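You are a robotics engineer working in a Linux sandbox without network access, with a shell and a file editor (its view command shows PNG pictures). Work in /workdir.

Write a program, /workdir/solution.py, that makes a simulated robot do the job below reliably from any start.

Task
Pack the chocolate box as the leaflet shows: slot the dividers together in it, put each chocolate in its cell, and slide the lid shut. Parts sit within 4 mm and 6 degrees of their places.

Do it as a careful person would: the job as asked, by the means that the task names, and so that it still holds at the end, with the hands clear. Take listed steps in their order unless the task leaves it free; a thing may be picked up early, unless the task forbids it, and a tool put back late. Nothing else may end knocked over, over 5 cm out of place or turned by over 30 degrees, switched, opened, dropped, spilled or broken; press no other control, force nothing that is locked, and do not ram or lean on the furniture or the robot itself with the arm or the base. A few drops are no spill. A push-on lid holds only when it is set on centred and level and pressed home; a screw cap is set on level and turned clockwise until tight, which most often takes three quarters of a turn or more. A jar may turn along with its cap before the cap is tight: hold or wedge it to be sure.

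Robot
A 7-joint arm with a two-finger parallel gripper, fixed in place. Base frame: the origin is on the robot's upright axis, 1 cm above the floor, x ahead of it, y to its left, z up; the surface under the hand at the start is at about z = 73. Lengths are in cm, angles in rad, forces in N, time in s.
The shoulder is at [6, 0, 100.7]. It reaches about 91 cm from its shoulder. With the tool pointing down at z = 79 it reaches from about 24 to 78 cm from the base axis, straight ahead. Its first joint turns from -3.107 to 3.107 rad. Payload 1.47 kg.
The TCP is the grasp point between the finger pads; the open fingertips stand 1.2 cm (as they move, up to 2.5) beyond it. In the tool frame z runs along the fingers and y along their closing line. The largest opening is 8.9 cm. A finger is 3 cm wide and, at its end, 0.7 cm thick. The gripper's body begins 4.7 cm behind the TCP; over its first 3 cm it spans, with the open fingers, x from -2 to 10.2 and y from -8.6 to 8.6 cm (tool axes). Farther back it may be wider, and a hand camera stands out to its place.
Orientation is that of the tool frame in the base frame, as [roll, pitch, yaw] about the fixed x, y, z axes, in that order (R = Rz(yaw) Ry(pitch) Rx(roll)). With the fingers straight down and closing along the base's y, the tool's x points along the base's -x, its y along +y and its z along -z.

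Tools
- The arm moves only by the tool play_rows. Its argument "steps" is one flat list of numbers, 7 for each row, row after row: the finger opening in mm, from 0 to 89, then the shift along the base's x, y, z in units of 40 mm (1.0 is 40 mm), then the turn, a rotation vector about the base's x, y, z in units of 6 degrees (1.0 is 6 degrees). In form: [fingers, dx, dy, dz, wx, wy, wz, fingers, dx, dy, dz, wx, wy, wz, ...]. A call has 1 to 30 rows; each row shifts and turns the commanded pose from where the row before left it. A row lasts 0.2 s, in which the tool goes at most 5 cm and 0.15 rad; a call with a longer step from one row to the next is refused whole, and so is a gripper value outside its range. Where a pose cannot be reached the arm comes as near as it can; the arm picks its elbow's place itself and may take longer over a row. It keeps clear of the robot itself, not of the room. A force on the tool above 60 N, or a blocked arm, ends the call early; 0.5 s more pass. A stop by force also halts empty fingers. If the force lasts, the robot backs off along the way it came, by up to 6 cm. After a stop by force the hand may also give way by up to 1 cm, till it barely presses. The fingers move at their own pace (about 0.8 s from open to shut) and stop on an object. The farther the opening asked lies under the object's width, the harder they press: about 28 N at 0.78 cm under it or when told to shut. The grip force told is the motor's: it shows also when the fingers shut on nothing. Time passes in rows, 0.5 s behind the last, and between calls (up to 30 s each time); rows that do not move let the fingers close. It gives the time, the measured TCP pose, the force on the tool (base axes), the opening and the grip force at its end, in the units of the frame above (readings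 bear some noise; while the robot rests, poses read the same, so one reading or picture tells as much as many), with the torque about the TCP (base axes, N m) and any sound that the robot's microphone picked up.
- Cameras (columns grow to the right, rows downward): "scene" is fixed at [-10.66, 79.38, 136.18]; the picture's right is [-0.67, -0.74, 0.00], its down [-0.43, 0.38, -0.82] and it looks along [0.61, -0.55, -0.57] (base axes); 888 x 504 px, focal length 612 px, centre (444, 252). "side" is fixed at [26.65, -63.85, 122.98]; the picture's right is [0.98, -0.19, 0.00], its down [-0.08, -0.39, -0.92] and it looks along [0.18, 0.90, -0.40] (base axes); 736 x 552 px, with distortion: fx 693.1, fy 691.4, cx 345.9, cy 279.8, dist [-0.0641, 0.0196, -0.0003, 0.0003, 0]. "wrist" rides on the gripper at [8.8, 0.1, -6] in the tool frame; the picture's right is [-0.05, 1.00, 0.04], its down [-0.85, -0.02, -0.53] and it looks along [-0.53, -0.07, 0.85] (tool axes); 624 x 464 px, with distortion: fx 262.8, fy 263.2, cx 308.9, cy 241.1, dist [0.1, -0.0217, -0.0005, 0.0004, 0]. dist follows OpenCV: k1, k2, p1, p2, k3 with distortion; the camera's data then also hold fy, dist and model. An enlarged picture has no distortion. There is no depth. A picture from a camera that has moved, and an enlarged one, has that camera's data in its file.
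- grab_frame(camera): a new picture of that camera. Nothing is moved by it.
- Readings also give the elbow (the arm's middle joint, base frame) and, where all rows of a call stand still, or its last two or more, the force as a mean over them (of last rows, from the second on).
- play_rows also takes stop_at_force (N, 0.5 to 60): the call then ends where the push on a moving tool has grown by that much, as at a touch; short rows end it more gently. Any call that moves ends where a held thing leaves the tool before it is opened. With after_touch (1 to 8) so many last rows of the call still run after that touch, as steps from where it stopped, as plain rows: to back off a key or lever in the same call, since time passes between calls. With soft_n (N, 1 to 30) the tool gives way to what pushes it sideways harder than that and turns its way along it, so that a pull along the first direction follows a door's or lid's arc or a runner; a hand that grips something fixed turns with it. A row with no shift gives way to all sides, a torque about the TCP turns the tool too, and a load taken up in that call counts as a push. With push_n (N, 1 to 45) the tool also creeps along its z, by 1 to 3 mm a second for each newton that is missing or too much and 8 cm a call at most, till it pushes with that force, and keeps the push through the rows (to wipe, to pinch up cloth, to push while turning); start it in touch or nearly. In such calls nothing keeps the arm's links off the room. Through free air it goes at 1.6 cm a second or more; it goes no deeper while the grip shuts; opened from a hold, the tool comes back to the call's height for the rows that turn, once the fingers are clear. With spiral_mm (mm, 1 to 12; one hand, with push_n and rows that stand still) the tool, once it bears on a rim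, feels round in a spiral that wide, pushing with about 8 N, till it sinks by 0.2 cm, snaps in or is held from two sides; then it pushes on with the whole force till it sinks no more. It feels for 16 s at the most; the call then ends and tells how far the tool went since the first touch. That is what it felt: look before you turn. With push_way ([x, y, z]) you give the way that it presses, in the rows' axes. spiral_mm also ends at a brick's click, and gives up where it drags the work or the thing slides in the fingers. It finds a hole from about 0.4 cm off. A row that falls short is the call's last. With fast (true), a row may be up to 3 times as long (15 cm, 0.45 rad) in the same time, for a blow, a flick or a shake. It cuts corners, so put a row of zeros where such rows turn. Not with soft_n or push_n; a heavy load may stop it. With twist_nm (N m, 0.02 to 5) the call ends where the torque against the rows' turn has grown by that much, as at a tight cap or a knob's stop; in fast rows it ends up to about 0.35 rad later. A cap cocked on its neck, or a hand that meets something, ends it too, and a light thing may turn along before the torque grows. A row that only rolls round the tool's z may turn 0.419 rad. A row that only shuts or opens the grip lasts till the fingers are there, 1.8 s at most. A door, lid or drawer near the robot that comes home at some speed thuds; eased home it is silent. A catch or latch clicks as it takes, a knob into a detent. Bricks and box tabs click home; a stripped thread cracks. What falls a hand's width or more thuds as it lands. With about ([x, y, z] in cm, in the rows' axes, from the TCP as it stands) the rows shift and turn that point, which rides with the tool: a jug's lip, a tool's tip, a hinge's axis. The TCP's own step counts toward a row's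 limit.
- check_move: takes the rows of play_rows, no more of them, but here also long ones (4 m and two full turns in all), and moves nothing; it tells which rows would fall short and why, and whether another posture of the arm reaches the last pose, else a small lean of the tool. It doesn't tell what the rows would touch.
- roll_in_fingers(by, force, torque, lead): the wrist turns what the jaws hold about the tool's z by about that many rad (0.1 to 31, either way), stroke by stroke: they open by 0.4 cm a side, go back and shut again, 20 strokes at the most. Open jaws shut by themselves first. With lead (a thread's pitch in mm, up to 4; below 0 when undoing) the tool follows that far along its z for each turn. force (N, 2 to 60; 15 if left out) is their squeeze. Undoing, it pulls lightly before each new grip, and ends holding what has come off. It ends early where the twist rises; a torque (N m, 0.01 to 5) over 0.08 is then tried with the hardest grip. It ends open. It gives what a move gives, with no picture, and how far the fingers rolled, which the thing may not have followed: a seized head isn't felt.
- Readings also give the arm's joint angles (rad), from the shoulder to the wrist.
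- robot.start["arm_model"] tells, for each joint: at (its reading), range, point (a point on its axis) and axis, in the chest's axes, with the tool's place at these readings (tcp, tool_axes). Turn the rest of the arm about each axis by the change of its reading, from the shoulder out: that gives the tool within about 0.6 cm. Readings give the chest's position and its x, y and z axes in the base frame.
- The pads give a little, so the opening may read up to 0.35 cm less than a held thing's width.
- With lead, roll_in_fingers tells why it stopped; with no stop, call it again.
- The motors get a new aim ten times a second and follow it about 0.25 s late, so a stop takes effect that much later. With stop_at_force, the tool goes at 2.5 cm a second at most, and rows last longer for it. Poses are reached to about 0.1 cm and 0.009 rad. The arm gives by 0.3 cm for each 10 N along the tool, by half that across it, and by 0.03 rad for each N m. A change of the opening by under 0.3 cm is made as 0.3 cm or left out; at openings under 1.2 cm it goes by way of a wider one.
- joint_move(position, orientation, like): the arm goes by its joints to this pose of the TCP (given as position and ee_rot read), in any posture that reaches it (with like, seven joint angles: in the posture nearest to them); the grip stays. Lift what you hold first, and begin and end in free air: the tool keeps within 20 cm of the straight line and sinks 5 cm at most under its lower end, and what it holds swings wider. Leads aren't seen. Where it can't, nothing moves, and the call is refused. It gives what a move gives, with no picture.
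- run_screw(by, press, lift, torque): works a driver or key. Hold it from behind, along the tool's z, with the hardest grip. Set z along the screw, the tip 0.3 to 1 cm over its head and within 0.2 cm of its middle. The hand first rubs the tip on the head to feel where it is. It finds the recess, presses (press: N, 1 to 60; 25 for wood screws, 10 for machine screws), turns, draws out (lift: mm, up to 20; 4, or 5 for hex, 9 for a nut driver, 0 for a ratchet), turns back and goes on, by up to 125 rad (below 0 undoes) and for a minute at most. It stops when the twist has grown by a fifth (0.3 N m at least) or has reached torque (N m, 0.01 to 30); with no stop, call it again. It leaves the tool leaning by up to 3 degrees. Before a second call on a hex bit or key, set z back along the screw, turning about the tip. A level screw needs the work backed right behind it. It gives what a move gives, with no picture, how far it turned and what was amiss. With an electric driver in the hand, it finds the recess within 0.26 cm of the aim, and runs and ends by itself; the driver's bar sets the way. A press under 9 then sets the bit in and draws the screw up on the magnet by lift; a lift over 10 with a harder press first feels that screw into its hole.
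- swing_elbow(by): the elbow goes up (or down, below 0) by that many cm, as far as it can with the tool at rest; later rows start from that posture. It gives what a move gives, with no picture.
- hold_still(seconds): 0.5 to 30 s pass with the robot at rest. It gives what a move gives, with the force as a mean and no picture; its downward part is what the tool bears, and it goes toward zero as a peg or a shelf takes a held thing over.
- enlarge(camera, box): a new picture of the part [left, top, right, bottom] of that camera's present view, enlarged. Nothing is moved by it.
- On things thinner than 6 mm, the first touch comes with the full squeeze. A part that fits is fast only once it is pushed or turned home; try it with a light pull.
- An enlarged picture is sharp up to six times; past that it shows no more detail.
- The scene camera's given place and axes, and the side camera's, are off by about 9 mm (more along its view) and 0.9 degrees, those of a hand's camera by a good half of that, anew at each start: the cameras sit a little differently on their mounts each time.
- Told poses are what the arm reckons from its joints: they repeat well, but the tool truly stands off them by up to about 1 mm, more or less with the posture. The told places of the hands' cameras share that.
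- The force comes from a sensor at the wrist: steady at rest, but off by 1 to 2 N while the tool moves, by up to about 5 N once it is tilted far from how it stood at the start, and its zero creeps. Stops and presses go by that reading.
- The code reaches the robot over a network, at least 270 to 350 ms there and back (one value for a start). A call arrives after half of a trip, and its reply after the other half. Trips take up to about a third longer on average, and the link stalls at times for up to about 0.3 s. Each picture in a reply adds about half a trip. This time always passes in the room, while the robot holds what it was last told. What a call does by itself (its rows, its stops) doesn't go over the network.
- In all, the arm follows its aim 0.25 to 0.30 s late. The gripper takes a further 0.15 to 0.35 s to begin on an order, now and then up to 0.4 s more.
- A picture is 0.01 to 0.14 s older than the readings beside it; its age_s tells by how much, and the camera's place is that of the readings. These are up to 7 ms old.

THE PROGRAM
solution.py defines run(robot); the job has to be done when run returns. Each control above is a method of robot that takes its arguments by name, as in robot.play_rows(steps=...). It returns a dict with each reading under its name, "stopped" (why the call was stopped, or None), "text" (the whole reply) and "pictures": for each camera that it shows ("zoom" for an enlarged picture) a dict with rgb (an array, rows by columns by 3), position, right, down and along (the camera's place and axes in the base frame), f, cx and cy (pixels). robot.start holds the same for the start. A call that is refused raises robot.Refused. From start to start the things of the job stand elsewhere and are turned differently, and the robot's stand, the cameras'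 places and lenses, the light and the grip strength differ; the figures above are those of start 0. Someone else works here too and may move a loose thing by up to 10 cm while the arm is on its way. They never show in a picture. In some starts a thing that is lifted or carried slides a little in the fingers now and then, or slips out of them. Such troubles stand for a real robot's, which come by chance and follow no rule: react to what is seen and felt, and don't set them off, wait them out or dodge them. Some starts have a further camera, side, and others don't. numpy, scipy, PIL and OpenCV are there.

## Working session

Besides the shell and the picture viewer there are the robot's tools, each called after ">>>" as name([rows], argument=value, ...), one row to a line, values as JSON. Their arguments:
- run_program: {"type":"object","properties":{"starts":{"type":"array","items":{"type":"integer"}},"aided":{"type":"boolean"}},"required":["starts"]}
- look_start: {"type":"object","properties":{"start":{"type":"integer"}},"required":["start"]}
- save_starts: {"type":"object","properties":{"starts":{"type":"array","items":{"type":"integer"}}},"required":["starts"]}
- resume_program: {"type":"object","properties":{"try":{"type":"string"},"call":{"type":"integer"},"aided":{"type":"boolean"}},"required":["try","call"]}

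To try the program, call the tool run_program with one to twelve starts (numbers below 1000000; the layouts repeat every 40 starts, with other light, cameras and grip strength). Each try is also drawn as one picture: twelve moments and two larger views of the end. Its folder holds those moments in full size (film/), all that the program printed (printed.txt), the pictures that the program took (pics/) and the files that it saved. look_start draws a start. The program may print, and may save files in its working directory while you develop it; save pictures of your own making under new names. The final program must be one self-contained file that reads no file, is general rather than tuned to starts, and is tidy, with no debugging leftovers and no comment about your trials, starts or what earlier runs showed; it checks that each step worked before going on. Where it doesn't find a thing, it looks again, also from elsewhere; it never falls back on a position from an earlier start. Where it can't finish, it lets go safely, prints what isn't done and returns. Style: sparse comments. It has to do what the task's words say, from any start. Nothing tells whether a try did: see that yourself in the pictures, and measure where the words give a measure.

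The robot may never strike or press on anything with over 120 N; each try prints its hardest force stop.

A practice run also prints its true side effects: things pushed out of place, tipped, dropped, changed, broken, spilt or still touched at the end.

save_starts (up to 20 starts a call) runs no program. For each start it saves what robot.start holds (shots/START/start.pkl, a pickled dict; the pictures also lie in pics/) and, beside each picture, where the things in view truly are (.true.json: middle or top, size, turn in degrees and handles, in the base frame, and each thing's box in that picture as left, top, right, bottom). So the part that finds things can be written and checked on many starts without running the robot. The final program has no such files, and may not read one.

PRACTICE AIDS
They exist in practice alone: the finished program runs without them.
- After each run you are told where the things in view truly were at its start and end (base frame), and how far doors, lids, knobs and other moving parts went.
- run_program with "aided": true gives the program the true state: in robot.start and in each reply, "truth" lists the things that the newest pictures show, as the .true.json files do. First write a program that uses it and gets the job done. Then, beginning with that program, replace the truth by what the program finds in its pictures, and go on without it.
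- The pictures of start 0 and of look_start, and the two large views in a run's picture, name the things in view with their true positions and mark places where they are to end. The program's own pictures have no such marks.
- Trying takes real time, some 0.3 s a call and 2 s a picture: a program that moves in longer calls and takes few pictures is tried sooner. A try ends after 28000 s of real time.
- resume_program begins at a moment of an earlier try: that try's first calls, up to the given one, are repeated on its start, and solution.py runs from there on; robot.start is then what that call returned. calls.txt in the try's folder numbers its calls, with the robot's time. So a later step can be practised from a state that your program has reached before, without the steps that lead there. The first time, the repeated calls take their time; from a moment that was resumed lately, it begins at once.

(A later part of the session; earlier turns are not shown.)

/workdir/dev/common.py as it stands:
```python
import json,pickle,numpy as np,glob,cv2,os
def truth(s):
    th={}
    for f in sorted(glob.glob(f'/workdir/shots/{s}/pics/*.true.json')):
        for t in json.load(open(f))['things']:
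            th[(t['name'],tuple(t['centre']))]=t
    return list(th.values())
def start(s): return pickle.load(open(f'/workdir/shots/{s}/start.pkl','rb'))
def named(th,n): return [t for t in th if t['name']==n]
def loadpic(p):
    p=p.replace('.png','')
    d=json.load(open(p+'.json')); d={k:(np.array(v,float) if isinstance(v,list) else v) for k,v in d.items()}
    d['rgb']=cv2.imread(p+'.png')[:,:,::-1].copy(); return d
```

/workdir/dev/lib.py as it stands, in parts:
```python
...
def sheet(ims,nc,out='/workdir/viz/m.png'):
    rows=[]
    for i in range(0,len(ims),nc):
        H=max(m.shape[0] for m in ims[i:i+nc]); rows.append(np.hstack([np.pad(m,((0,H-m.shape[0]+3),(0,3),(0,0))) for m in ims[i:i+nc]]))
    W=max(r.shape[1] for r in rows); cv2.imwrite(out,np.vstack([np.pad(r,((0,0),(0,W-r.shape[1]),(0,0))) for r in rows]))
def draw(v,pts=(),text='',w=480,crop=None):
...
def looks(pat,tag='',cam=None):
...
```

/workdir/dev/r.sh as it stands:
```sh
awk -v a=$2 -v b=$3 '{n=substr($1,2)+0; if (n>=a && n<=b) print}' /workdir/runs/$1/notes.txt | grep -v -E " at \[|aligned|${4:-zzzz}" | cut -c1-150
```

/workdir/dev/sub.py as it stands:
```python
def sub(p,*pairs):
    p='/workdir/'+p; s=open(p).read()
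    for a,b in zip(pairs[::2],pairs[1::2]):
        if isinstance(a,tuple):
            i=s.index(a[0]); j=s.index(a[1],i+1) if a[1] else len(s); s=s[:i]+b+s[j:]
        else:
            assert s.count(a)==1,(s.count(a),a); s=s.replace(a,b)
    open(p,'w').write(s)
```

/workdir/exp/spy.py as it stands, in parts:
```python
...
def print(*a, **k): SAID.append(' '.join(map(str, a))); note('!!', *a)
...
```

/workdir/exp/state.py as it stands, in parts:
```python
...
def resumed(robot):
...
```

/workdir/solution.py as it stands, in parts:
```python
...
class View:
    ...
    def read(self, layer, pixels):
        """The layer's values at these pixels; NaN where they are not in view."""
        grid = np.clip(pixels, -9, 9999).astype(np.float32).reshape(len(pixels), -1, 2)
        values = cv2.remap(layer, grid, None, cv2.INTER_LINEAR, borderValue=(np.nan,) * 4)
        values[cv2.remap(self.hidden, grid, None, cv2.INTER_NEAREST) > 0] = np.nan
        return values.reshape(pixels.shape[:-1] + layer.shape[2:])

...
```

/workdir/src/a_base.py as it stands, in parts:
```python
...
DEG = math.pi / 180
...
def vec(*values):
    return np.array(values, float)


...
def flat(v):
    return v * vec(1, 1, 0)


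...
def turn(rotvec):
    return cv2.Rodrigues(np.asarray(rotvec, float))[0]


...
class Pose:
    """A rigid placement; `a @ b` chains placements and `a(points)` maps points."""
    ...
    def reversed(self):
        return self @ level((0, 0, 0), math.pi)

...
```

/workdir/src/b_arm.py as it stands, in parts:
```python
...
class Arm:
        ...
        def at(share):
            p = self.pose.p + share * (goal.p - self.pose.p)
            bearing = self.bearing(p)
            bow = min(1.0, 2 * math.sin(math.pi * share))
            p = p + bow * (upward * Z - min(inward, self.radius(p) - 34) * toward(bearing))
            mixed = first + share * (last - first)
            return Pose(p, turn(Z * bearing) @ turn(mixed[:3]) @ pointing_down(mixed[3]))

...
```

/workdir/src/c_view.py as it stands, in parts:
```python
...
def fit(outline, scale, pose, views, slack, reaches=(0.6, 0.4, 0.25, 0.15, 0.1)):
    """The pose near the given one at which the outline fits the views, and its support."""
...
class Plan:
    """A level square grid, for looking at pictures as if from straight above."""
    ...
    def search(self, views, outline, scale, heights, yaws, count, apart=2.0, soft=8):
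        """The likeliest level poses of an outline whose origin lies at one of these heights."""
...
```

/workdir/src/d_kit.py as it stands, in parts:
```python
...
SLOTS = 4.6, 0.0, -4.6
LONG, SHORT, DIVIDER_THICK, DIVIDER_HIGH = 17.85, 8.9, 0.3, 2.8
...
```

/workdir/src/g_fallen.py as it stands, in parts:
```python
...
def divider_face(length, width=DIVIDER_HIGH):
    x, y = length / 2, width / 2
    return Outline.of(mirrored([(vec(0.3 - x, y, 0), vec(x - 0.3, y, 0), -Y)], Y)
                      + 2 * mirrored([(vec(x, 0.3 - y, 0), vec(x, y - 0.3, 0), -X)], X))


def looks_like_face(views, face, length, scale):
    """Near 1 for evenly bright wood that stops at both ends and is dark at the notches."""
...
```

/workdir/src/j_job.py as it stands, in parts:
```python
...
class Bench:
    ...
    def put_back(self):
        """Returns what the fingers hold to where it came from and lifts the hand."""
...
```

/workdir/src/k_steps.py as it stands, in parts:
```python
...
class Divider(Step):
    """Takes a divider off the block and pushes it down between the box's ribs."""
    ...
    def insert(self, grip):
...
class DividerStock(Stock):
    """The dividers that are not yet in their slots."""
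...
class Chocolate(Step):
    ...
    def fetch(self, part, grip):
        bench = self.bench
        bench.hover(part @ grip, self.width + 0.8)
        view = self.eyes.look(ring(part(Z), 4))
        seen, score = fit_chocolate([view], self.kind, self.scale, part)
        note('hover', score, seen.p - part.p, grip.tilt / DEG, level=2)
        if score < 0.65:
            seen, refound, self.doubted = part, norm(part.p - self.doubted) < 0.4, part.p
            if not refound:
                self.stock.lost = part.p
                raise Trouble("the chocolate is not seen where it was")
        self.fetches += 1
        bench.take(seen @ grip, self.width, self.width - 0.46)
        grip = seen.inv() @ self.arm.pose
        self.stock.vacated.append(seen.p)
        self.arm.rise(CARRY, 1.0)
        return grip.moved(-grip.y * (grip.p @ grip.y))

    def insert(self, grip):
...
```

```bash
cd /workdir/dev && export OMP_NUM_THREADS=1 OPENBLAS_NUM_THREADS=1 && cat > t_97.py <<'E'
from lib import *
Ls=[l for l in looks('064_start97') if 99<=l.call<=110]
print([(l.call,l.tags,l.path[-14:]) for l in Ls])
for t in Ls[0].truth: print({k:v for k,v in t.items() if k!='box'})
sheet([draw(l.view,text=l.call,w=640) for l in Ls],2)
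E
python t_97.py; cat ../runs/064_start97/printed.txt | tail -30
```

```text
[(101, ['Eyes.look_from', 'Bench.look_at_box', 'Divider.done', 'Step.run', 'run', 'run', '<module>'], 's/126_zoom.png'), (103, ['Eyes.look_from', 'Eyes.look_twice', 'DividerStock.look', 'DividerStock.find', 'Divider.act', 'Step.run', 'run'], 's/128_zoom.png'), (106, ['Eyes.look_from', 'Eyes.look_twice', 'DividerStock.look', 'DividerStock.find', 'Divider.act', 'Step.run', 'run'], 's/131_zoom.png'), (108, ['Eyes.look_from', 'DividerStock.look', 'DividerStock.find', 'Divider.act', 'Step.run', 'run', 'run'], 's/134_zoom.png'), (110, ['Eyes.look_from', 'Eyes.look_twice', 'DividerStock.look', 'DividerStock.find', 'Divider.act', 'Step.run', 'run'], 's/137_zoom.png')]
{'name': 'chocolate box', 'centre': [54.5, 20.6, 75.5], 'size': [18.1, 9.9, 4.3], 'yaw': -122.0, 'tilt': 0, 'foot_top_z': [73.3, 77.6]}
{'name': 'long divider', 'centre': [54.6, 20.6, 75.0], 'size': [16.5, 0.3, 2.6], 'yaw': 58.0, 'tilt': 0, 'foot_top_z': [73.7, 76.3]}
{'name': 'short divider', 'centre': [41.3, 52.7, 75.1], 'size': [8.3, 0.3, 2.6], 'yaw': -179.0, 'tilt': 0, 'foot_top_z': [73.8, 76.4]}
{'name': 'short divider', 'centre': [51.5, 16.0, 76.5], 'size': [8.3, 0.3, 2.6], 'yaw': 147.0, 'tilt': 81, 'foot_top_z': [74.5, 78.4]}
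{'name': 'short divider', 'centre': [41.4, 45.7, 75.1], 'size': [8.3, 0.3, 2.6], 'yaw': -179.0, 'tilt': 0, 'foot_top_z': [73.8, 76.4]}
{'name': 'dark chocolate truffle', 'centre': [66.8, -9.1, 75.1], 'size': [2.7, 2.6, 2.4], 'yaw': -87.0, 'tilt': 0, 'foot_top_z': [73.9, 76.3]}
{'name': 'gold foil praline', 'centre': [69.2, -1.2, 75.2], 'size': [2.7, 2.6, 2.7], 'yaw': -65.0, 'tilt': 0, 'foot_top_z': [73.9, 76.6]}
{'name': 'white chocolate praline', 'centre': [70.1, -13.6, 74.9], 'size': [2.7, 2.6, 1.9], 'yaw': -101.0, 'tilt': 0, 'foot_top_z': [73.9, 75.8]}
{'name': 'red foil praline', 'centre': [65.6, 3.5, 75.0], 'size': [2.7, 2.6, 2.1], 'yaw': 29.0, 'tilt': 0, 'foot_top_z': [73.9, 76.0]}
{'name': 'white chocolate praline', 'centre': [61.4, 0.9, 74.9], 'size': [2.7, 2.6, 1.9], 'yaw': 83.0, 'tilt': 0, 'foot_top_z': [73.9, 75.8]}
{'name': 'red foil praline', 'centre': [63.5, -14.6, 75.0], 'size': [2.7, 2.6, 2.1], 'yaw': -143.0, 'tilt': 0, 'foot_top_z': [73.9, 76.0]}
{'name': 'dark chocolate truffle', 'centre': [61.2, -9.5, 75.1], 'size': [2.7, 2.6, 2.4], 'yaw': -41.0, 'tilt': 0, 'foot_top_z': [73.9, 76.3]}
{'name': 'gold foil praline', 'centre': [62.6, -4.0, 75.2], 'size': [2.7, 2.6, 2.7], 'yaw': -174.0, 'tilt': 0, 'foot_top_z': [73.9, 76.6]}
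{'name': 'sliding lid', 'centre': [49.5, -6.7, 75.1], 'size': [17.3, 9.0, 1.8], 'yaw': -168.0, 'tilt': 5, 'foot_top_z': [73.8, 76.4]}
{'name': 'chocolate box leaflet', 'centre': [79.0, 39.4, 86.0], 'size': [40.2, 18.4, 25.4], 'yaw': -75.0, 'tilt': 0, 'foot_top_z': [73.3, 98.7]}
{'name': 'lid rest', 'centre': [49.1, -4.9, 73.9], 'size': [13.6, 8.3, 1.2], 'yaw': 102.0, 'tilt': 0, 'foot_top_z': [73.3, 74.5]}
10 troubles; Not done from this step on. Short divider 3: it did not work after several attempts.
```

View /workdir/viz/m.png

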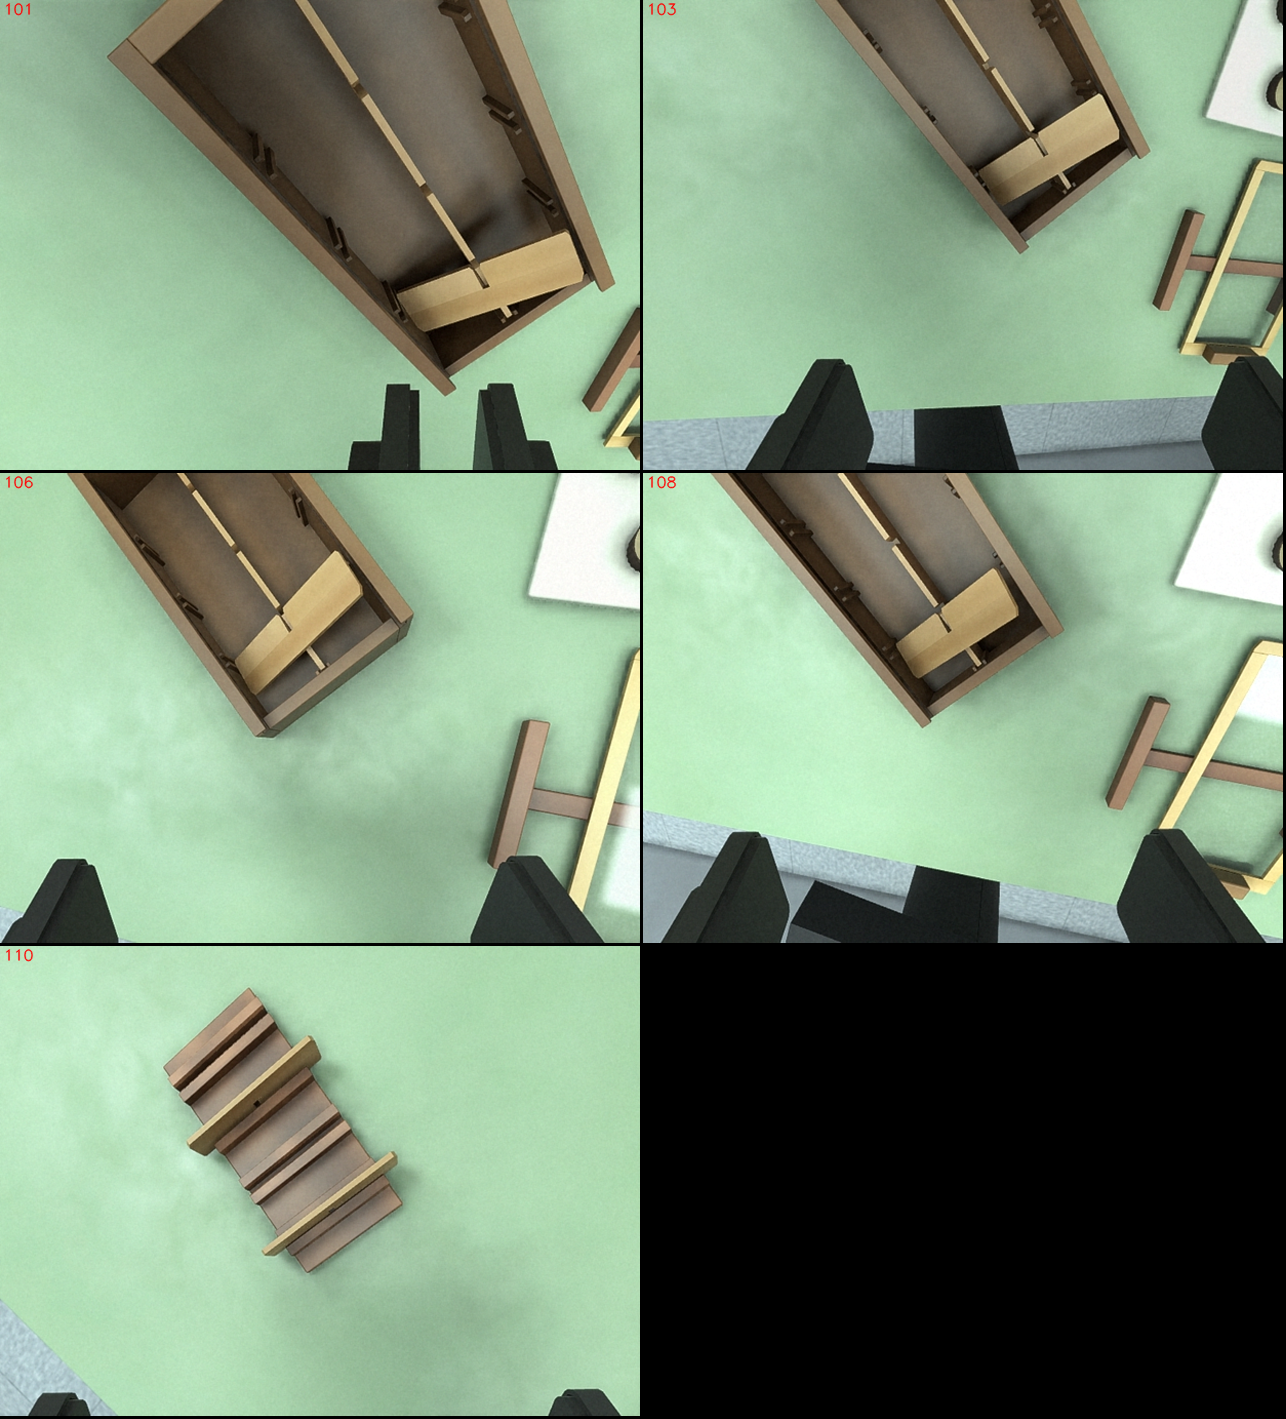

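```bash
cd /workdir && sed -n 95,218p src/c_view.py; sed -n 283,306p src/k_steps.py; cat dev/t_fall.py; cd dev; bash r.sh 064_start97 60 400 | head -90
```

```text
        self.found = self.seen & (peaks[best] > 5)

    def errors(self, view, outline):
        return ((view.project(outline.points) - self.pixels) * self.normal).sum(1) / self.density


def adjust(scene, slack, reaches):
    """The numbers, each within about its slack, for which scene(numbers) best fits the edges.

    scene(numbers) lists pairs of a view and an outline."""
    slack = np.array(slack, float)
    x = np.zeros(len(slack))
    for reach in reaches:
        marks = [Marks(view, outline, reach) for view, outline in scene(x * slack)]
        found = np.concatenate([m.found for m in marks])
        noise = np.hypot(reach / 6, 0.25 / np.concatenate([m.density for m in marks]))

        def errors(at):
            pairs = zip(marks, scene(at * slack))
            return np.concatenate([m.errors(*pair) for m, pair in pairs]) * found / noise

        start, base = x, errors(x)
        slopes = np.array([(errors(x + 1e-3 * e) - base) * 1e3 if free else 0 * base
                           for e, free in zip(np.eye(len(x)), slack)])
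        for _ in range(8):
            left = base + (x - start) @ slopes
            weighted = slopes / (1 + left ** 2) / 4
            x = x - np.linalg.solve(weighted @ slopes.T + np.eye(len(x)), weighted @ left + x)
    return x * slack


def support(pairs, tolerance=0.085, reach=0.25):
    """The share of the outlines' points in view that lie on an edge."""
    hits = seen = total = 0
    for view, outline in pairs:
        marks = Marks(view, outline, reach)
        near = abs(marks.errors(view, outline)) < np.maximum(tolerance, 0.6 / marks.density)
        hits, seen = hits + (marks.found & near).sum(), seen + marks.seen.sum()
        total += len(near)
    return hits / max(seen, 0.3 * total)


def fit(outline, scale, pose, views, slack, reaches=(0.6, 0.4, 0.25, 0.15, 0.1)):
    """The pose near the given one at which the outline fits the views, and its support."""
    def scene(x):
        placed = outline.at(pose.nudged(x), scale)
        return [(view, placed) for view in views]

    best = adjust(scene, slack, reaches)
    return pose.nudged(best), support(scene(best))


def edge_strength(view, outline, shifts):
    """For each shift of the outline, how much more the colour changes across it than along it."""
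    step = max(0.06, 1 / view.density(outline.points[0]))
    points = outline.points + shifts[:, None]

    def change(way):
        return ((view.sample(view.tone, points + step * way) - view.sample(view.tone, points - step * way)) ** 2).sum(2)

    across, along = change(outline.inward), change(unit(outline.along))
    share = (across - along) / (across + along + 40)
    return np.nansum(share, 1) / np.maximum(np.isfinite(share).sum(1), len(outline.points) / 2)


def strongest(fits):
    return max(fits, key=lambda found: found[-1])


class Plan:
    """A level square grid, for looking at pictures as if from straight above."""

    def __init__(self, centre, radius, cell):
        self.cell, self.corner = cell, flat(centre) - (radius, radius, 0)
        steps = np.arange(int(2 * radius / cell) + 1) * cell
        self.ground = self.corner + steps[None, :, None] * X + steps[:, None, None] * Y

    def picture(self, view, layer, height):
        return view.sample(layer, self.ground + height * Z)

    def index(self, points):
        """Rows and columns of these points, kept inside the grid."""
        at = np.rint((points - self.corner)[..., 1::-1] / self.cell).astype(int)
        return tuple(np.moveaxis(np.clip(at, 0, len(self.ground) - 1), -1, 0))

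    def slopes(self, views, height, soft):
        """The mean direction in which the views turn more wood-coloured."""
        total = count = 0
        for view in views:
            wood = cv2.GaussianBlur(self.picture(view, view.wood, height), (0, 0), 0.7)
            slope = np.dstack(np.gradient(wood)[::-1])
            size = np.linalg.norm(slope, axis=2, keepdims=True)
            total, count = total + np.nan_to_num(slope / (size + soft)), count + np.isfinite(size)
        return np.float32(total / np.maximum(count, 1))

    def match(self, slopes, outline):
        half = int(abs(outline.points[:, :2]).max() / self.cell) + 3
        stencil = np.zeros((2 * half + 1, 2 * half + 1, 2), np.float32)
        at = outline.points[:, :2] / self.cell + half
        for corner in itertools.product((0, 1), (0, 1)):
            cell = np.floor(at).astype(int) + corner
            share = (1 - abs(at - cell)).prod(1, keepdims=True) / len(at)
            np.add.at(stencil, (cell[:, 1], cell[:, 0]), share * outline.inward[:, :2])
        return sum(cv2.filter2D(slopes[..., i], -1, stencil[..., i], borderType=cv2.BORDER_CONSTANT)
                   for i in (0, 1))

    def peaks(self, score, count, apart):
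        top = score == ndimage.maximum_filter(score, int(2 * apart / self.cell) + 1)
        return sorted(zip(*np.nonzero(top & (score > 0))), key=lambda at: -score[at])[:count]

    def search(self, views, outline, scale, heights, yaws, count, apart=2.0, soft=8):
        """The likeliest level poses of an outline whose origin lies at one of these heights."""
        score = np.zeros(self.ground.shape[:2], np.float32)
        choice = np.zeros(score.shape + (2,))
        for height in heights:
            slopes = self.slopes(views, height + scale * np.median(outline.points[:, 2]), soft)
            for yaw in yaws:
                match = self.match(slopes, outline.at(level((0, 0, 0), yaw), scale))
                choice[match > score] = height, yaw
                score = np.maximum(score, match)
        return [level(self.ground[at] + choice[at][0] * Z, choice[at][1])
                for at in self.peaks(score, count, apart)]


        arm.line(min(turned, key=lambda pose: arm.effort(pose @ grip) + 10 * max(0, 0.55 - breadth(pose))) @ grip)
        note('shown', breadth(part), breadth(arm.pose @ grip.inv()))
        return True

    def press(self):
        """Presses a divider that stands high in its slot with the shut fingertips."""
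        bench, arm, top = self.bench, self.arm, self.in_slot
        x = math.copysign(min(abs(top.x[2]) * 30, 0.25 * self.length), top.x[2])
        seat = bench.box @ self.seat
        poses = [(lean, seat @ grip) for lean, grip in grips(x * X, 0, np.arange(4) * math.pi / 2)]
        pose = cheapest([(3 * lean + arm.effort(pose), pose) for lean, pose in poses], "the slot is out of reach")
        arm.asked = 0
        arm.travel(bench.above(pose, CARRY))
        arm.feel(pose.moved(-0.4 * Z), 15, 0.3)


class Fallen:
    """Gets a fallen divider between the pads; one that lies flat is first laid on the box's wall."""

    def __init__(self, step, face):
        self.step, self.bench, self.arm, self.face = step, step.bench, step.arm, face
        self.width, self.half = step.scale * DIVIDER_HIGH, step.scale * step.length / 2
        self.stood = Pose(vec(0, self.width, -DIVIDER_THICK) / 2, turn(-X * 90 * DEG))
        self.obstacles = np.vstack([step.stock.obstacles(face), step.stock.block])
import glob,re,sys,numpy as np
R=[]
for f in sorted(sum([glob.glob('/workdir/runs/%s*/notes.txt'%p) for p in sys.argv[1:]],[])):
    d=h=None
    for l in open(f):
        w=l.replace('[',' ').replace(']',' ').split()
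        if len(w)<3: continue
        if w[1]=='recalibration': s=float(w[3])/19.6
        if w[1]=='hover': h=w[-1]
        if w[1]=='drop': d=w[-2:]
        if w[1]=='Chocolate' and w[5]=='True' and d: R.append((float(d[0]),np.hypot(float(w[6]),float(w[7])),f.split('/')[3],w[2],w[3],d[1],h,round(s,3))); d=None
A=np.array([r[:2] for r in R])
for a,b in ((0,1.45),(1.45,1.6),(1.6,1.8),(1.8,2.2),(2.2,5)):
    m=(A[:,0]>=a)&(A[:,0]<b); print(a,b,m.sum(),np.percentile(A[m,1],[50,90,100]).round(2) if m.any() else '')
for r in R:
    if r[0]>2.2 or r[1]>.27: print(r[0],round(r[1],2),*r[2:])
#65 lower 4.20 [-0.07 -0.019 3.31] -0.20
#72 lower 2.80 [0.03 -0.019 2.12] -0.30
#75 lower 1.40 [-0.04 0.02 0.90] 0.20
#76 gap [-0.006 0.03 -0.005] [-0.20 0.60 2.90]
#80 box 0.98 [0.008 0.03 0.05]
#80 The long divider 1.00 -0.014 0.001
#84 dividers 3 []
#84 grip [-2.02 0.000 1.34] 0.000 0 1.30
#86 hover 1.00
#89 took 0.28 0.27 19.20 [0.005 0.13 -0.002]
#93 box 1.00 [0.016 -0.017 -0.018]
#97 !! Short divider 1: the part slipped out of the fingers.
#101 box 0.98 [-0.04 0.009 0.006]
#101 Short divider 1 0.12 2.03 0.03
#108 dividers 0 []
#114 dividers 2 []
#114 grip [-2.02 0.000 1.34] 0.000 0 1.30
#116 hover 0.92
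#119 took 0.28 0.27 18.50 [0.05 0.04 -0.014]
#123 box 1.00 [0.02 -0.012 -0.014]
#127 shown 0.25 0.66
#130 in hand 0.90 [0.004 0.08 -0.35] [0.000 0.06 0.005]
#134 lower 4.20 [-0.03 0.04 3.39] -0.10
#140 lower 2.80 [-0.006 0.02 2.10] 0.20
#143 lower 1.40 [0.004 0.003 0.86] 0.000
#144 gap [0.15 0.06 0.60] [0.20 -0.40 1.50]
#148 box 0.97 [-0.06 -0.50 -0.016]
#148 Short divider 1 0.80 0.10 0.009
#152 dividers 1 []
#152 grip [2.02 0.000 1.34] 0.000 0 1.30
#154 hover 0.91
#157 took 0.28 0.27 18.10 [-0.017 -0.02 -0.06]
#162 box 1.00 [0.009 0.02 0.02]
#164 in hand 0.84 [0.11 -0.02 -0.003] [-0.000 0.002 -0.008]
#168 lower 4.20 [0.02 0.007 3.40] 0.30
#174 lower 2.80 [0.05 0.017 2.13] 0.30
#177 lower 1.40 [0.04 0.007 0.85] 0.30
#178 gap [-0.06 0.017 0.06] [-0.90 -0.20 2.80]
#182 box 0.97 [0.04 0.009 -0.002]
#182 Short divider 2 1.00 0.04 0.002
#186 dividers 0 []
#190 dividers 0 []
#194 dividers 0 []
#204 dividers 0 []
#208 dividers 0 []
#221 dividers 0 []
#225 dividers 0 []
#236 dividers 0 []
#240 dividers 0 []
#251 dividers 0 []
#255 dividers 0 []
#255 !! Short divider 3: no such divider is to be seen.
#257 box 0.99 [-0.005 -0.03 -0.007]
#257 Short divider 3 0.03 1.51 0.15
#261 dividers 0 []
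#265 dividers 0 []
#269 dividers 0 []
#280 dividers 0 []
#284 dividers 0 []
#298 dividers 0 []
#303 dividers 0 []
#314 dividers 0 []
#318 dividers 0 []
#329 dividers 0 []
#334 dividers 0 []
#334 !! Short divider 3: no such divider is to be seen.
#336 box 0.98 [-0.007 0.03 -0.019]
#336 Short divider 3 0.020 1.36 0.11
#340 dividers 0 []
#344 dividers 0 []
#348 dividers 0 []
#359 !! unwind [3.06 -0.90 -1.64 1.70 -1.03 1.34 0.44]
#362 joints [1.07 -0.12 -0.09 2.25 -0.07 0.86 -0.10]
#363 joints [1.10 0.39 -0.05 1.58 -0.17 1.12 0.15]
#365 dividers 0 []
#369 dividers 0 []
#381 dividers 0 []
#382 !! unwind [1.62 -0.28 -2.00 2.12 -0.97 0.65 0.80]
#385 joints [0.21 -0.30 -0.60 2.48 -0.84 0.63 0.73]
#386 joints [-0.50 0.12 0.06 2.15 -0.64 0.50 0.59]
#390 dividers 0 []
#400 dividers 0 []
```

```bash
cd /workdir/dev && export OMP_NUM_THREADS=1 OPENBLAS_NUM_THREADS=1 && cat > t_97.py <<'E'
from lib import *
Ls=[l for l in looks('064_start97') if 103<=l.call<=108]
views=[l.view for l in Ls]; l=Ls[0]
print(l.__dict__.keys())
scale=18.1/19.6; table=l.box.p[2]; centre=vec(51.5,16,76.5)
plan=Plan(centre,22,0.3); fits=[]
for length, roll in itertools.product((SHORT,), (0, 0.6, 1.0)):
    outline = divider_face(length, DIVIDER_HIGH * math.cos(roll))
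    heights, yaws = table + np.arange(0.3, 5.2, 0.8), np.arange(0, 180, 50 / length) * DEG
    for guess in plan.search(views, outline, scale, heights, yaws, 8, 1.0):
        for angle in {roll, -roll}:
          for pitch in (0,-0.4,0.4):
            pose, score = fit(divider_face(length), scale, guess @ Pose(R=turn(Y*pitch)@turn(X * angle)), views,
                              (1, 1, 1, 0.4, 0.2, 0.1), (0.9, 0.7, 0.5, 0.4, 0.25, 0.15, 0.1))
            for face in (pose,pose.reversed()):
                fits.append((score,looks_like_face(views, face, length, scale),roll,pitch,guess,face))
fits.sort(key=lambda f:-f[0])
for f in fits[:16]: print('%.2f %.2f'%f[:2],f[2:4],f[4].p,round(f[4].yaw/DEG),f[5].p,f[5].x[2],f[5].y[2])
sheet([draw(v,[divider_face(SHORT).at(fits[0][5],scale).points],w=640) for v in views],2)
E
python t_97.py; ls t_*.py; grep -l fallen_in t_*.py
```

```text
dict_keys(['call', 'cam', 'tags', 'step', 'pose', 'hidden', 'box', 'scale', 'tool', 'table', 'kinds', 'fix', 'leaflet', 'run', 'path', 'view', 'truth'])
0.95 1.00 (0, 0.4) [51.1   16.2   77.653] 146 [51.44  15.969 76.757] -0.3787829905743297 0.14604389636069462
0.95 0.00 (0, 0.4) [51.1   16.2   77.653] 146 [51.44  15.969 76.757] 0.3787829905743297 -0.14604389636069456
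0.95 1.00 (0.6, 0.4) [50.8   16.2   77.653] 152 [51.44  15.968 76.756] -0.3787596024426588 0.14523827657249422
0.95 0.00 (0.6, 0.4) [50.8   16.2   77.653] 152 [51.44  15.968 76.756] 0.3787596024426588 -0.14523827657249416
0.95 1.00 (0.6, 0.4) [50.8   16.2   77.653] 152 [51.44  15.968 76.757] -0.37860133535860624 0.1443499376223928
0.95 0.00 (0.6, 0.4) [50.8   16.2   77.653] 152 [51.44  15.968 76.757] 0.37860133535860624 -0.14434993762239273
0.82 0.00 (0, 0.4) [52.3   15.3   76.853] 146 [52.223 15.46  77.141] -0.3874951767762907 0.1445972575958469
0.82 0.02 (0, 0.4) [52.3   15.3   76.853] 146 [52.223 15.46  77.141] 0.3874951767762907 -0.14459725759584685
0.80 0.00 (0.6, 0.4) [52.3   15.3   76.853] 146 [52.167 15.497 77.107] -0.3887973378126143 0.14403125717770562
0.80 0.00 (0.6, 0.4) [52.3   15.3   76.853] 146 [52.167 15.497 77.107] 0.3887973378126143 -0.14403125717770557
0.77 0.00 (0.6, 0.4) [52.3   15.3   76.853] 146 [52.24  15.449 77.15 ] -0.3903223555238549 0.14400245212108398
0.77 0.00 (0.6, 0.4) [52.3   15.3   76.853] 146 [52.24  15.449 77.15 ] 0.3903223555238549 -0.14400245212108392
0.68 0.00 (0, -0.4) [52.6   -2.4   74.453] 17 [53.006 -2.328 73.728] 0.007000801713870695 0.5129348808176107
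0.68 0.00 (0, -0.4) [52.6   -2.4   74.453] 17 [53.006 -2.328 73.728] -0.007000801713870633 -0.5129348808176107
0.63 0.00 (0.6, 0) [47.8    1.2   74.453] 11 [47.666  0.701 73.956] -0.043486006908506764 0.5390857820098395
0.63 0.00 (0.6, 0) [47.8    1.2   74.453] 11 [47.666  0.701 73.956] 0.04348600690850683 -0.5390857820098395
t_64.py
t_97.py
t_awk.py
t_blk.py
t_blk2.py
t_blk3.py
t_box.py
t_cal.py
t_calls.py
t_cell.py
t_cell2.py
t_cg.py
t_chart.py
t_choc.py
t_dent.py
t_dent2.py
t_div.py
t_done.py
t_droop.py
t_drop3.py
t_drop4.py
t_drops.py
t_f56.py
t_fall.py
t_fall2.py
t_feed.py
t_flat.py
t_grips.py
t_held.py
t_ih.py
t_ih2.py
t_ihb.py
t_ihset.py
t_ihv.py
t_inh.py
t_kind.py
t_kind2.py
t_kind3.py
t_kind4.py
t_land.py
t_lid.py
t_lid2.py
t_lidstat.py
t_pics.py
t_plat.py
t_slips.py
t_stroke.py
t_tip.py
t_tip0.py
t_tip2.py
t_tip3.py
t_touch.py
t_wander.py
t_x.py
t_z.py
t_fall2.py
```

```bash
cd /workdir && python - <<'E'
import sys; sys.path.insert(0,'dev')
from sub import sub
sub('src/g_fallen.py','''            for angle in {roll, -roll}:
                pose, score = fit(divider_face(length), scale, guess @ Pose(R=turn(X * angle)), views,
''','''            for angle, pitch in itertools.product({roll, -roll}, vec(0, -3.4, 3.4) / length):
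                pose, score = fit(divider_face(length), scale, guess @ Pose(R=turn(Y * pitch) @ turn(X * angle)), views,
''')
sub('src/k_steps.py','self.width - 0.46','self.width - 0.52')
E
grep -n "0.52\|pitch" src/*.py; cat dev/mkresume.py; ls exp; sed -n 90,104p runs/064_start97/calls.txt; cat dev/t_fall2.py
```

```text
src/b_arm.py:77:            pitch = math.asin(wrist[2] / stretch) - fold - 0.222
src/b_arm.py:78:            forearm = math.cos(pitch) * unit(flat(wrist)) + math.sin(pitch) * Z
src/g_fallen.py:39:            for angle, pitch in itertools.product({roll, -roll}, vec(0, -3.4, 3.4) / length):
src/g_fallen.py:40:                pose, score = fit(divider_face(length), scale, guess @ Pose(R=turn(Y * pitch) @ turn(X * angle)), views,
src/k_steps.py:148:        for height, pitch in itertools.product(np.arange(0, 2.9, 0.4), (0, -1.4, 1.4)):
src/k_steps.py:149:            guess = seat.nudged(vec(0, 0, height, 0, pitch / self.length, 0))
src/k_steps.py:699:        bench.take(seen @ grip, self.width, self.width - 0.52)
import sys,pickle,numpy as np
# usage: mkresume.py run:call ... -> exp/state.py
def plain(v):
    if isinstance(v,np.ndarray): return v.tolist()
    if isinstance(v,(list,tuple)): return [plain(u) for u in v]
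    if isinstance(v,dict): return {k:plain(u) for k,u in v.items()}
    return float(v) if isinstance(v,np.floating) else str(v) if isinstance(v,np.str_) else v
st=pickle.load(open('/workdir/shots/0/start.pkl','rb')); S=[]
for a in sys.argv[1:]:
    run,call=a.split(':'); call=int(call); d='/workdir/runs/'+run
    K=pickle.load(open(d+'/looks.pkl','rb')); C=pickle.load(open(d+'/calls.pkl','rb'))
    k=[k for k in K if k['call']>call][0]
    S.append(plain(dict(at=C[call-1]['position'],**{n:k[n] for n in ('box','scale','table','kinds','fix','leaflet')})))
open('/workdir/exp/state.py','w').write('''

STATES = %r
def resumed(robot):
    S = min(STATES, key=lambda s: norm(np.subtract(s['at'], robot.start['position'])))
    pics = {n: robot.grab_frame(camera=n)['pictures'][n] for n in S['fix']}
    robot.start = dict(robot.start, pictures=pics, arm_model=dict(point=%r))
    b = Bench(robot); b.box = Pose(*S['box']); b.scale = S['scale']; b.arm.table = S['table']; b.kinds = S['kinds']; b.station = b.box.p
    b.eyes.correction = {n: Pose(*p) for n, p in S['fix'].items()}; b.arm.leaflet = Pose(*S['leaflet'][0]), np.array(S['leaflet'][1])
    b.arm.asked = b.arm.opening
    return b
'''%(S,plain(st['arm_model']['point'])))
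bay.py
drop.py
drop2.py
drop3.py
drop4.py
e1.py
e2.py
e3.py
e4.py
e5.py
grip.py
grip2.py
grip3.py
grip4.py
grip5.py
grip6.py
grip7.py
grip8.py
lib0.py
lidonly.py
nudge.py
offc.py
pushtest.py
rest.py
rub.py
spy.py
state.py
tip.py
tip2.py
unw.py
90 174.6 s play_rows
91 178.2 s play_rows
92 179.5 s play_rows
93 179.8 s grab_frame
94 180.3 s enlarge
95 180.9 s enlarge
96 182.5 s play_rows
97 184.7 s play_rows
98 186.2 s play_rows
99 187.4 s play_rows
100 189.9 s play_rows
101 190.2 s enlarge
102 192.7 s play_rows
103 193.1 s enlarge
104 196.0 s play_rows
from lib import *
run,call=sys.argv[1],int(sys.argv[2])
S=[l for l in looks(run,'DividerStock.look') if l.call<=call][-3:]; l=S[0]; V=[s.view for s in S]
c=l.view.on_level([l.view.size/2],l.table+1.5)[0]
F=fallen_in(V,c,16,l.table,l.scale)
for view,(span,face) in itertools.product(V,F): view.hide(around(face,l.scale*vec(span,2.8)/2,.35,-.1))
B=woodwork(V,c,l.table); B=B[B[:,2]>l.table+1]
print([(v.pose.p-c).round() for v in V],[(t['name'][:5],t['centre'],t['tilt']) for t in l.truth if 'divider' in t['name']])
sheet([draw(v,[B[::2]]+[divider_face(n).at(f,l.scale).points for n,f in F],'',500) for v in V],3)
for n,f in F:
    W=[View(loadpic(s.path)).placed(s.view.pose) for s in S]
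    print(n,f.p,[round(support([(v,divider_face(n).at(f,l.scale))]),2) for v in W],[np.nanpercentile(v.sample(v.wood,f(lattice((-3.3,-2,2,3.3),np.linspace(-1,1,9)))),(15,85)).round() for v in W])
```

```bash
cd /workdir && cat exp/bay.py | head -40; cat exp/spy.py; cat build.sh; cat final.py
```

```text
def run(robot):
    bench = Bench(robot)
    bench.survey(); bench.read_leaflet(); bench.measure_box()
    stock, arm = DividerStock(bench), bench.arm
    Divider(bench, stock, LONG, 0.0).run()
    insert = Divider.insert
    def once(self, grip):
        if self.attempt == 0 and len(stock.standing) == 1:
            src = bench.source[0]; part = src @ grip.inv()
            side = part.y * np.sign(part.y @ (MID - part.p))
            goal = Pose(src.p + 1.3 * side + 0.3 * Z, turn(np.cross(Z, side) * 0.5) @ src.R)
            goal = goal.moved(part.p - 2.4 * Z + 1.3 * side - (goal @ grip.inv())(-2.7 * Z))
            arm.play(arm.steps(arm.pose, goal.moved(3 * Z), 1.5)); arm.feel(goal.moved(-0.3 * Z), 3)
            bench.let_go(2.5); arm.play(arm.steps(arm.pose, arm.pose.moved(-3 * arm.pose.z), 1))
            raise Trouble('laid in a bay on purpose')
        insert(self, grip)
    Divider.insert = once
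    MID = np.mean([p.p for _, p in stock.standing], 0)
    try:
        for x in SLOTS:
            step = Divider(bench, stock, SHORT, x); step.tries = 7; step.run()
        print('ALL IN')
    except Trouble as t: print('FAILED', step.name, t)
    bench.put_back()


import pickle, traceback, sys
real_run = run
LOOKS, BENCH = [], []
class Spy:
    def __init__(s, robot): s.r = robot; s.start = robot.start; s.Refused = robot.Refused
    def __getattr__(s, name):
        def call(**k):
            r = getattr(s.r, name)(**k)
            CALLS.append(dict({a: b for a, b in r.items() if a != 'pictures'}, name=name, args=k))
            return r
        return call
def _init(self, robot, old=Bench.__init__):
    old(self, robot); BENCH.append(self)
Bench.__init__ = _init
def _look(self, points=None, name='wrist', old=Eyes.look):
    v = old(self, points, name); b = BENCH[0]; f = sys._getframe(1); tags = []; step = ''
    while f:
        tags.append(f.f_code.co_qualname)
        if isinstance(f.f_locals.get('self'), Step): step = f.f_locals['self'].name
        f = f.f_back
    pr = lambda p: p and (p.p, p.R)
    LOOKS.append(dict(call=len(CALLS), cam=name, tags=tags[:7], step=step, pose=pr(v.pose), hidden=cv2.imencode('.png', v.hidden)[1], box=pr(b.box), scale=b.scale,
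                      tool=pr(b.arm.pose), table=b.arm.table, kinds=b.kinds, fix={k: pr(p) for k, p in self.correction.items()}, leaflet=b.arm.leaflet and (pr(b.arm.leaflet[0]), b.arm.leaflet[1])))
    return v
Eyes.look = _look
import builtins
SAID = []
def print(*a, **k): SAID.append(' '.join(map(str, a))); note('!!', *a)
def run(robot):
    try: real_run(Spy(robot))
    except Exception: print(traceback.format_exc()[-900:])
    builtins.print(len(SAID) - 1, 'troubles;', SAID[-1])
    open('notes.txt', 'w').write('\n'.join(NOTES) + '\n'); pickle.dump(CALLS, open('calls.pkl', 'wb')); pickle.dump(LOOKS, open('looks.pkl', 'wb'))
cd /workdir; cat src/[a-y]_*.py "$@" > solution.py; python -m py_compile solution.py && wc -l solution.py
"""Builds the clean solution.py from src/ (drops the debug file and all note/DEBUG statements)."""
import ast, glob, re
text = ''.join(open(f).read().rstrip('\n') + '\n\n\n' for f in sorted(glob.glob('/workdir/src/[a-y]_*.py')) if 'a_debug' not in f)
def is_note(n): return isinstance(n, ast.Expr) and isinstance(n.value, ast.Call) and getattr(n.value.func, 'id', '') == 'note'
drop = set()
for n in ast.walk(ast.parse(text)):
    if is_note(n) or isinstance(n, ast.If) and not n.orelse and ('DEBUG' in ast.dump(n.test) or all(map(is_note, n.body))):
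        drop |= set(range(n.lineno, n.end_lineno + 1))
text = '\n'.join(l for i, l in enumerate(text.split('\n'), 1) if i not in drop).rstrip('\n') + '\n'
tree = ast.parse(text)
open('/workdir/solution.py', 'w').write(text)
for i, l in enumerate(text.split('\n'), 1):
    if len(l) > 120 or re.search(r'\bnote\(|DEBUG|STRENGTH|CALLS', l) or l != l.rstrip(): print(i, len(l), l.strip())
words = re.findall(r'\w+', text)
names = {n.name for n in ast.walk(tree) if isinstance(n, (ast.FunctionDef, ast.ClassDef))} | {n.id for n in ast.walk(tree) if isinstance(n, ast.Name)} | {n.attr for n in ast.walk(tree) if isinstance(n, ast.Attribute) and isinstance(n.ctx, ast.Store)}
import builtins
print('used once:', [n for n in names if words.count(n) == 1 and not hasattr(builtins, n) and not n.startswith('__')])
for f in ast.walk(tree):
    if isinstance(f, ast.FunctionDef):
        st = {n.id for n in ast.walk(f) if isinstance(n, ast.Name) and isinstance(n.ctx, ast.Store)} | {a.arg for a in f.args.args}
        ld = {n.id for n in ast.walk(f) if isinstance(n, ast.Name) and isinstance(n.ctx, ast.Load)}
        if st - ld - {'_', 'self', 'cls'}: print('unused in', f.name, st - ld - {'_', 'self', 'cls'})
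print(text.count('\n'), 'lines')
```

```bash
cd /workdir && python dev/mkresume.py 064_start97:99 && cat > exp/seesaw.py <<'E'


def run(robot):
    bench = resumed(robot)
    stock = DividerStock(bench)
    stock.spot = vec(41.3, 49, 76.4)
    stock.lost = flat(bench.arm.pose.p) + (bench.arm.table + 1.5) * Z
    try:
        for x in SLOTS[:1]:
            step = Divider(bench, stock, SHORT, x); step.run()
        print('ALL IN')
    except Trouble as t: print('FAILED', step.name, t)
    bench.put_back()
E
bash build.sh exp/state.py exp/seesaw.py exp/spy.py
```

```text
2502 solution.py
```

>>> resume_program(try="064_start97", call=99, aided=true)

```text
start 97: the program ran to its end; ended at 366 s after 79 calls; force stops 0; side effects: none; picture: runs/071_start97/film.png
truly, at the start (base frame, cm): chocolate box middle [54.6, 20.7, 75.5], turned -142.0 degrees; long divider middle [39.4, 57.5, 75.1], turned 10.0 degrees; short divider middle [41.3, 52.6, 75.1], turned -179.0 degrees; short divider middle [41.4, 49.1, 75.1], turned -179.0 degrees; short divider middle [41.4, 45.6, 75.1], turned -179.0 degrees; dark chocolate truffle middle [66.8, -9.1, 75.1], turned -87.0 degrees; gold foil praline middle [69.2, -1.2, 75.2], turned -65.0 degrees; white chocolate praline middle [70.1, -13.6, 74.9], turned -101.0 degrees; red foil praline middle [65.6, 3.5, 75.0], turned 29.0 degrees; white chocolate praline middle [61.4, 0.9, 74.9], turned 83.0 degrees; red foil praline middle [63.5, -14.6, 75.0], turned -143.0 degrees; dark chocolate truffle middle [61.2, -9.5, 75.1], turned -41.0 degrees; gold foil praline middle [62.6, -4.0, 75.2], turned -174.0 degrees; sliding lid middle [49.5, -6.7, 75.1], turned -168.0 degrees; divider block middle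 [41.4, 50.9, 74.0], turned -89.0 degrees
truly, at the end (base frame, cm): chocolate box middle [55.3, 20.7, 75.5], turned -122.0 degrees; long divider middle [55.3, 20.7, 75.0], turned 58.0 degrees; short divider middle [41.3, 52.7, 75.1], turned -179.0 degrees; short divider middle [53.1, 17.2, 75.0], turned 148.0 degrees; short divider middle [41.4, 45.7, 75.1], turned -179.0 degrees; dark chocolate truffle middle [66.8, -9.1, 75.1], turned -87.0 degrees; gold foil praline middle [69.2, -1.2, 75.2], turned -65.0 degrees; white chocolate praline middle [70.1, -13.6, 74.9], turned -101.0 degrees; red foil praline middle [65.6, 3.5, 75.0], turned 29.0 degrees; white chocolate praline middle [61.4, 0.9, 74.9], turned 83.0 degrees; red foil praline middle [63.5, -14.6, 75.0], turned -143.0 degrees; dark chocolate truffle middle [61.2, -9.5, 75.1], turned -41.0 degrees; gold foil praline middle [62.6, -4.0, 75.2], turned -174.0 degrees; sliding lid middle [49.5, -6.7, 75.1], turned -168.0 degrees; chocolate box leaflet middle [79.0, 39.4, 86.0], turned -75.0 degrees; lid rest middle [49.1, -4.9, 73.9], turned 102.0 degrees
1 troubles; ALL IN
```

```bash
cd /workdir && bash dev/r.sh 071_start97 0 100 | grep '!!'; python final.py && cp solution.py dev/final_v2.py && python -c "import ast;ast.parse(open('solution.py').read())" && grep -n "open(\|pickle\|truth" solution.py
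```

```text
#16 !! Short divider 1: the fallen divider cannot be made out.
#79 !! ALL IN
used once: []
2372 lines
```

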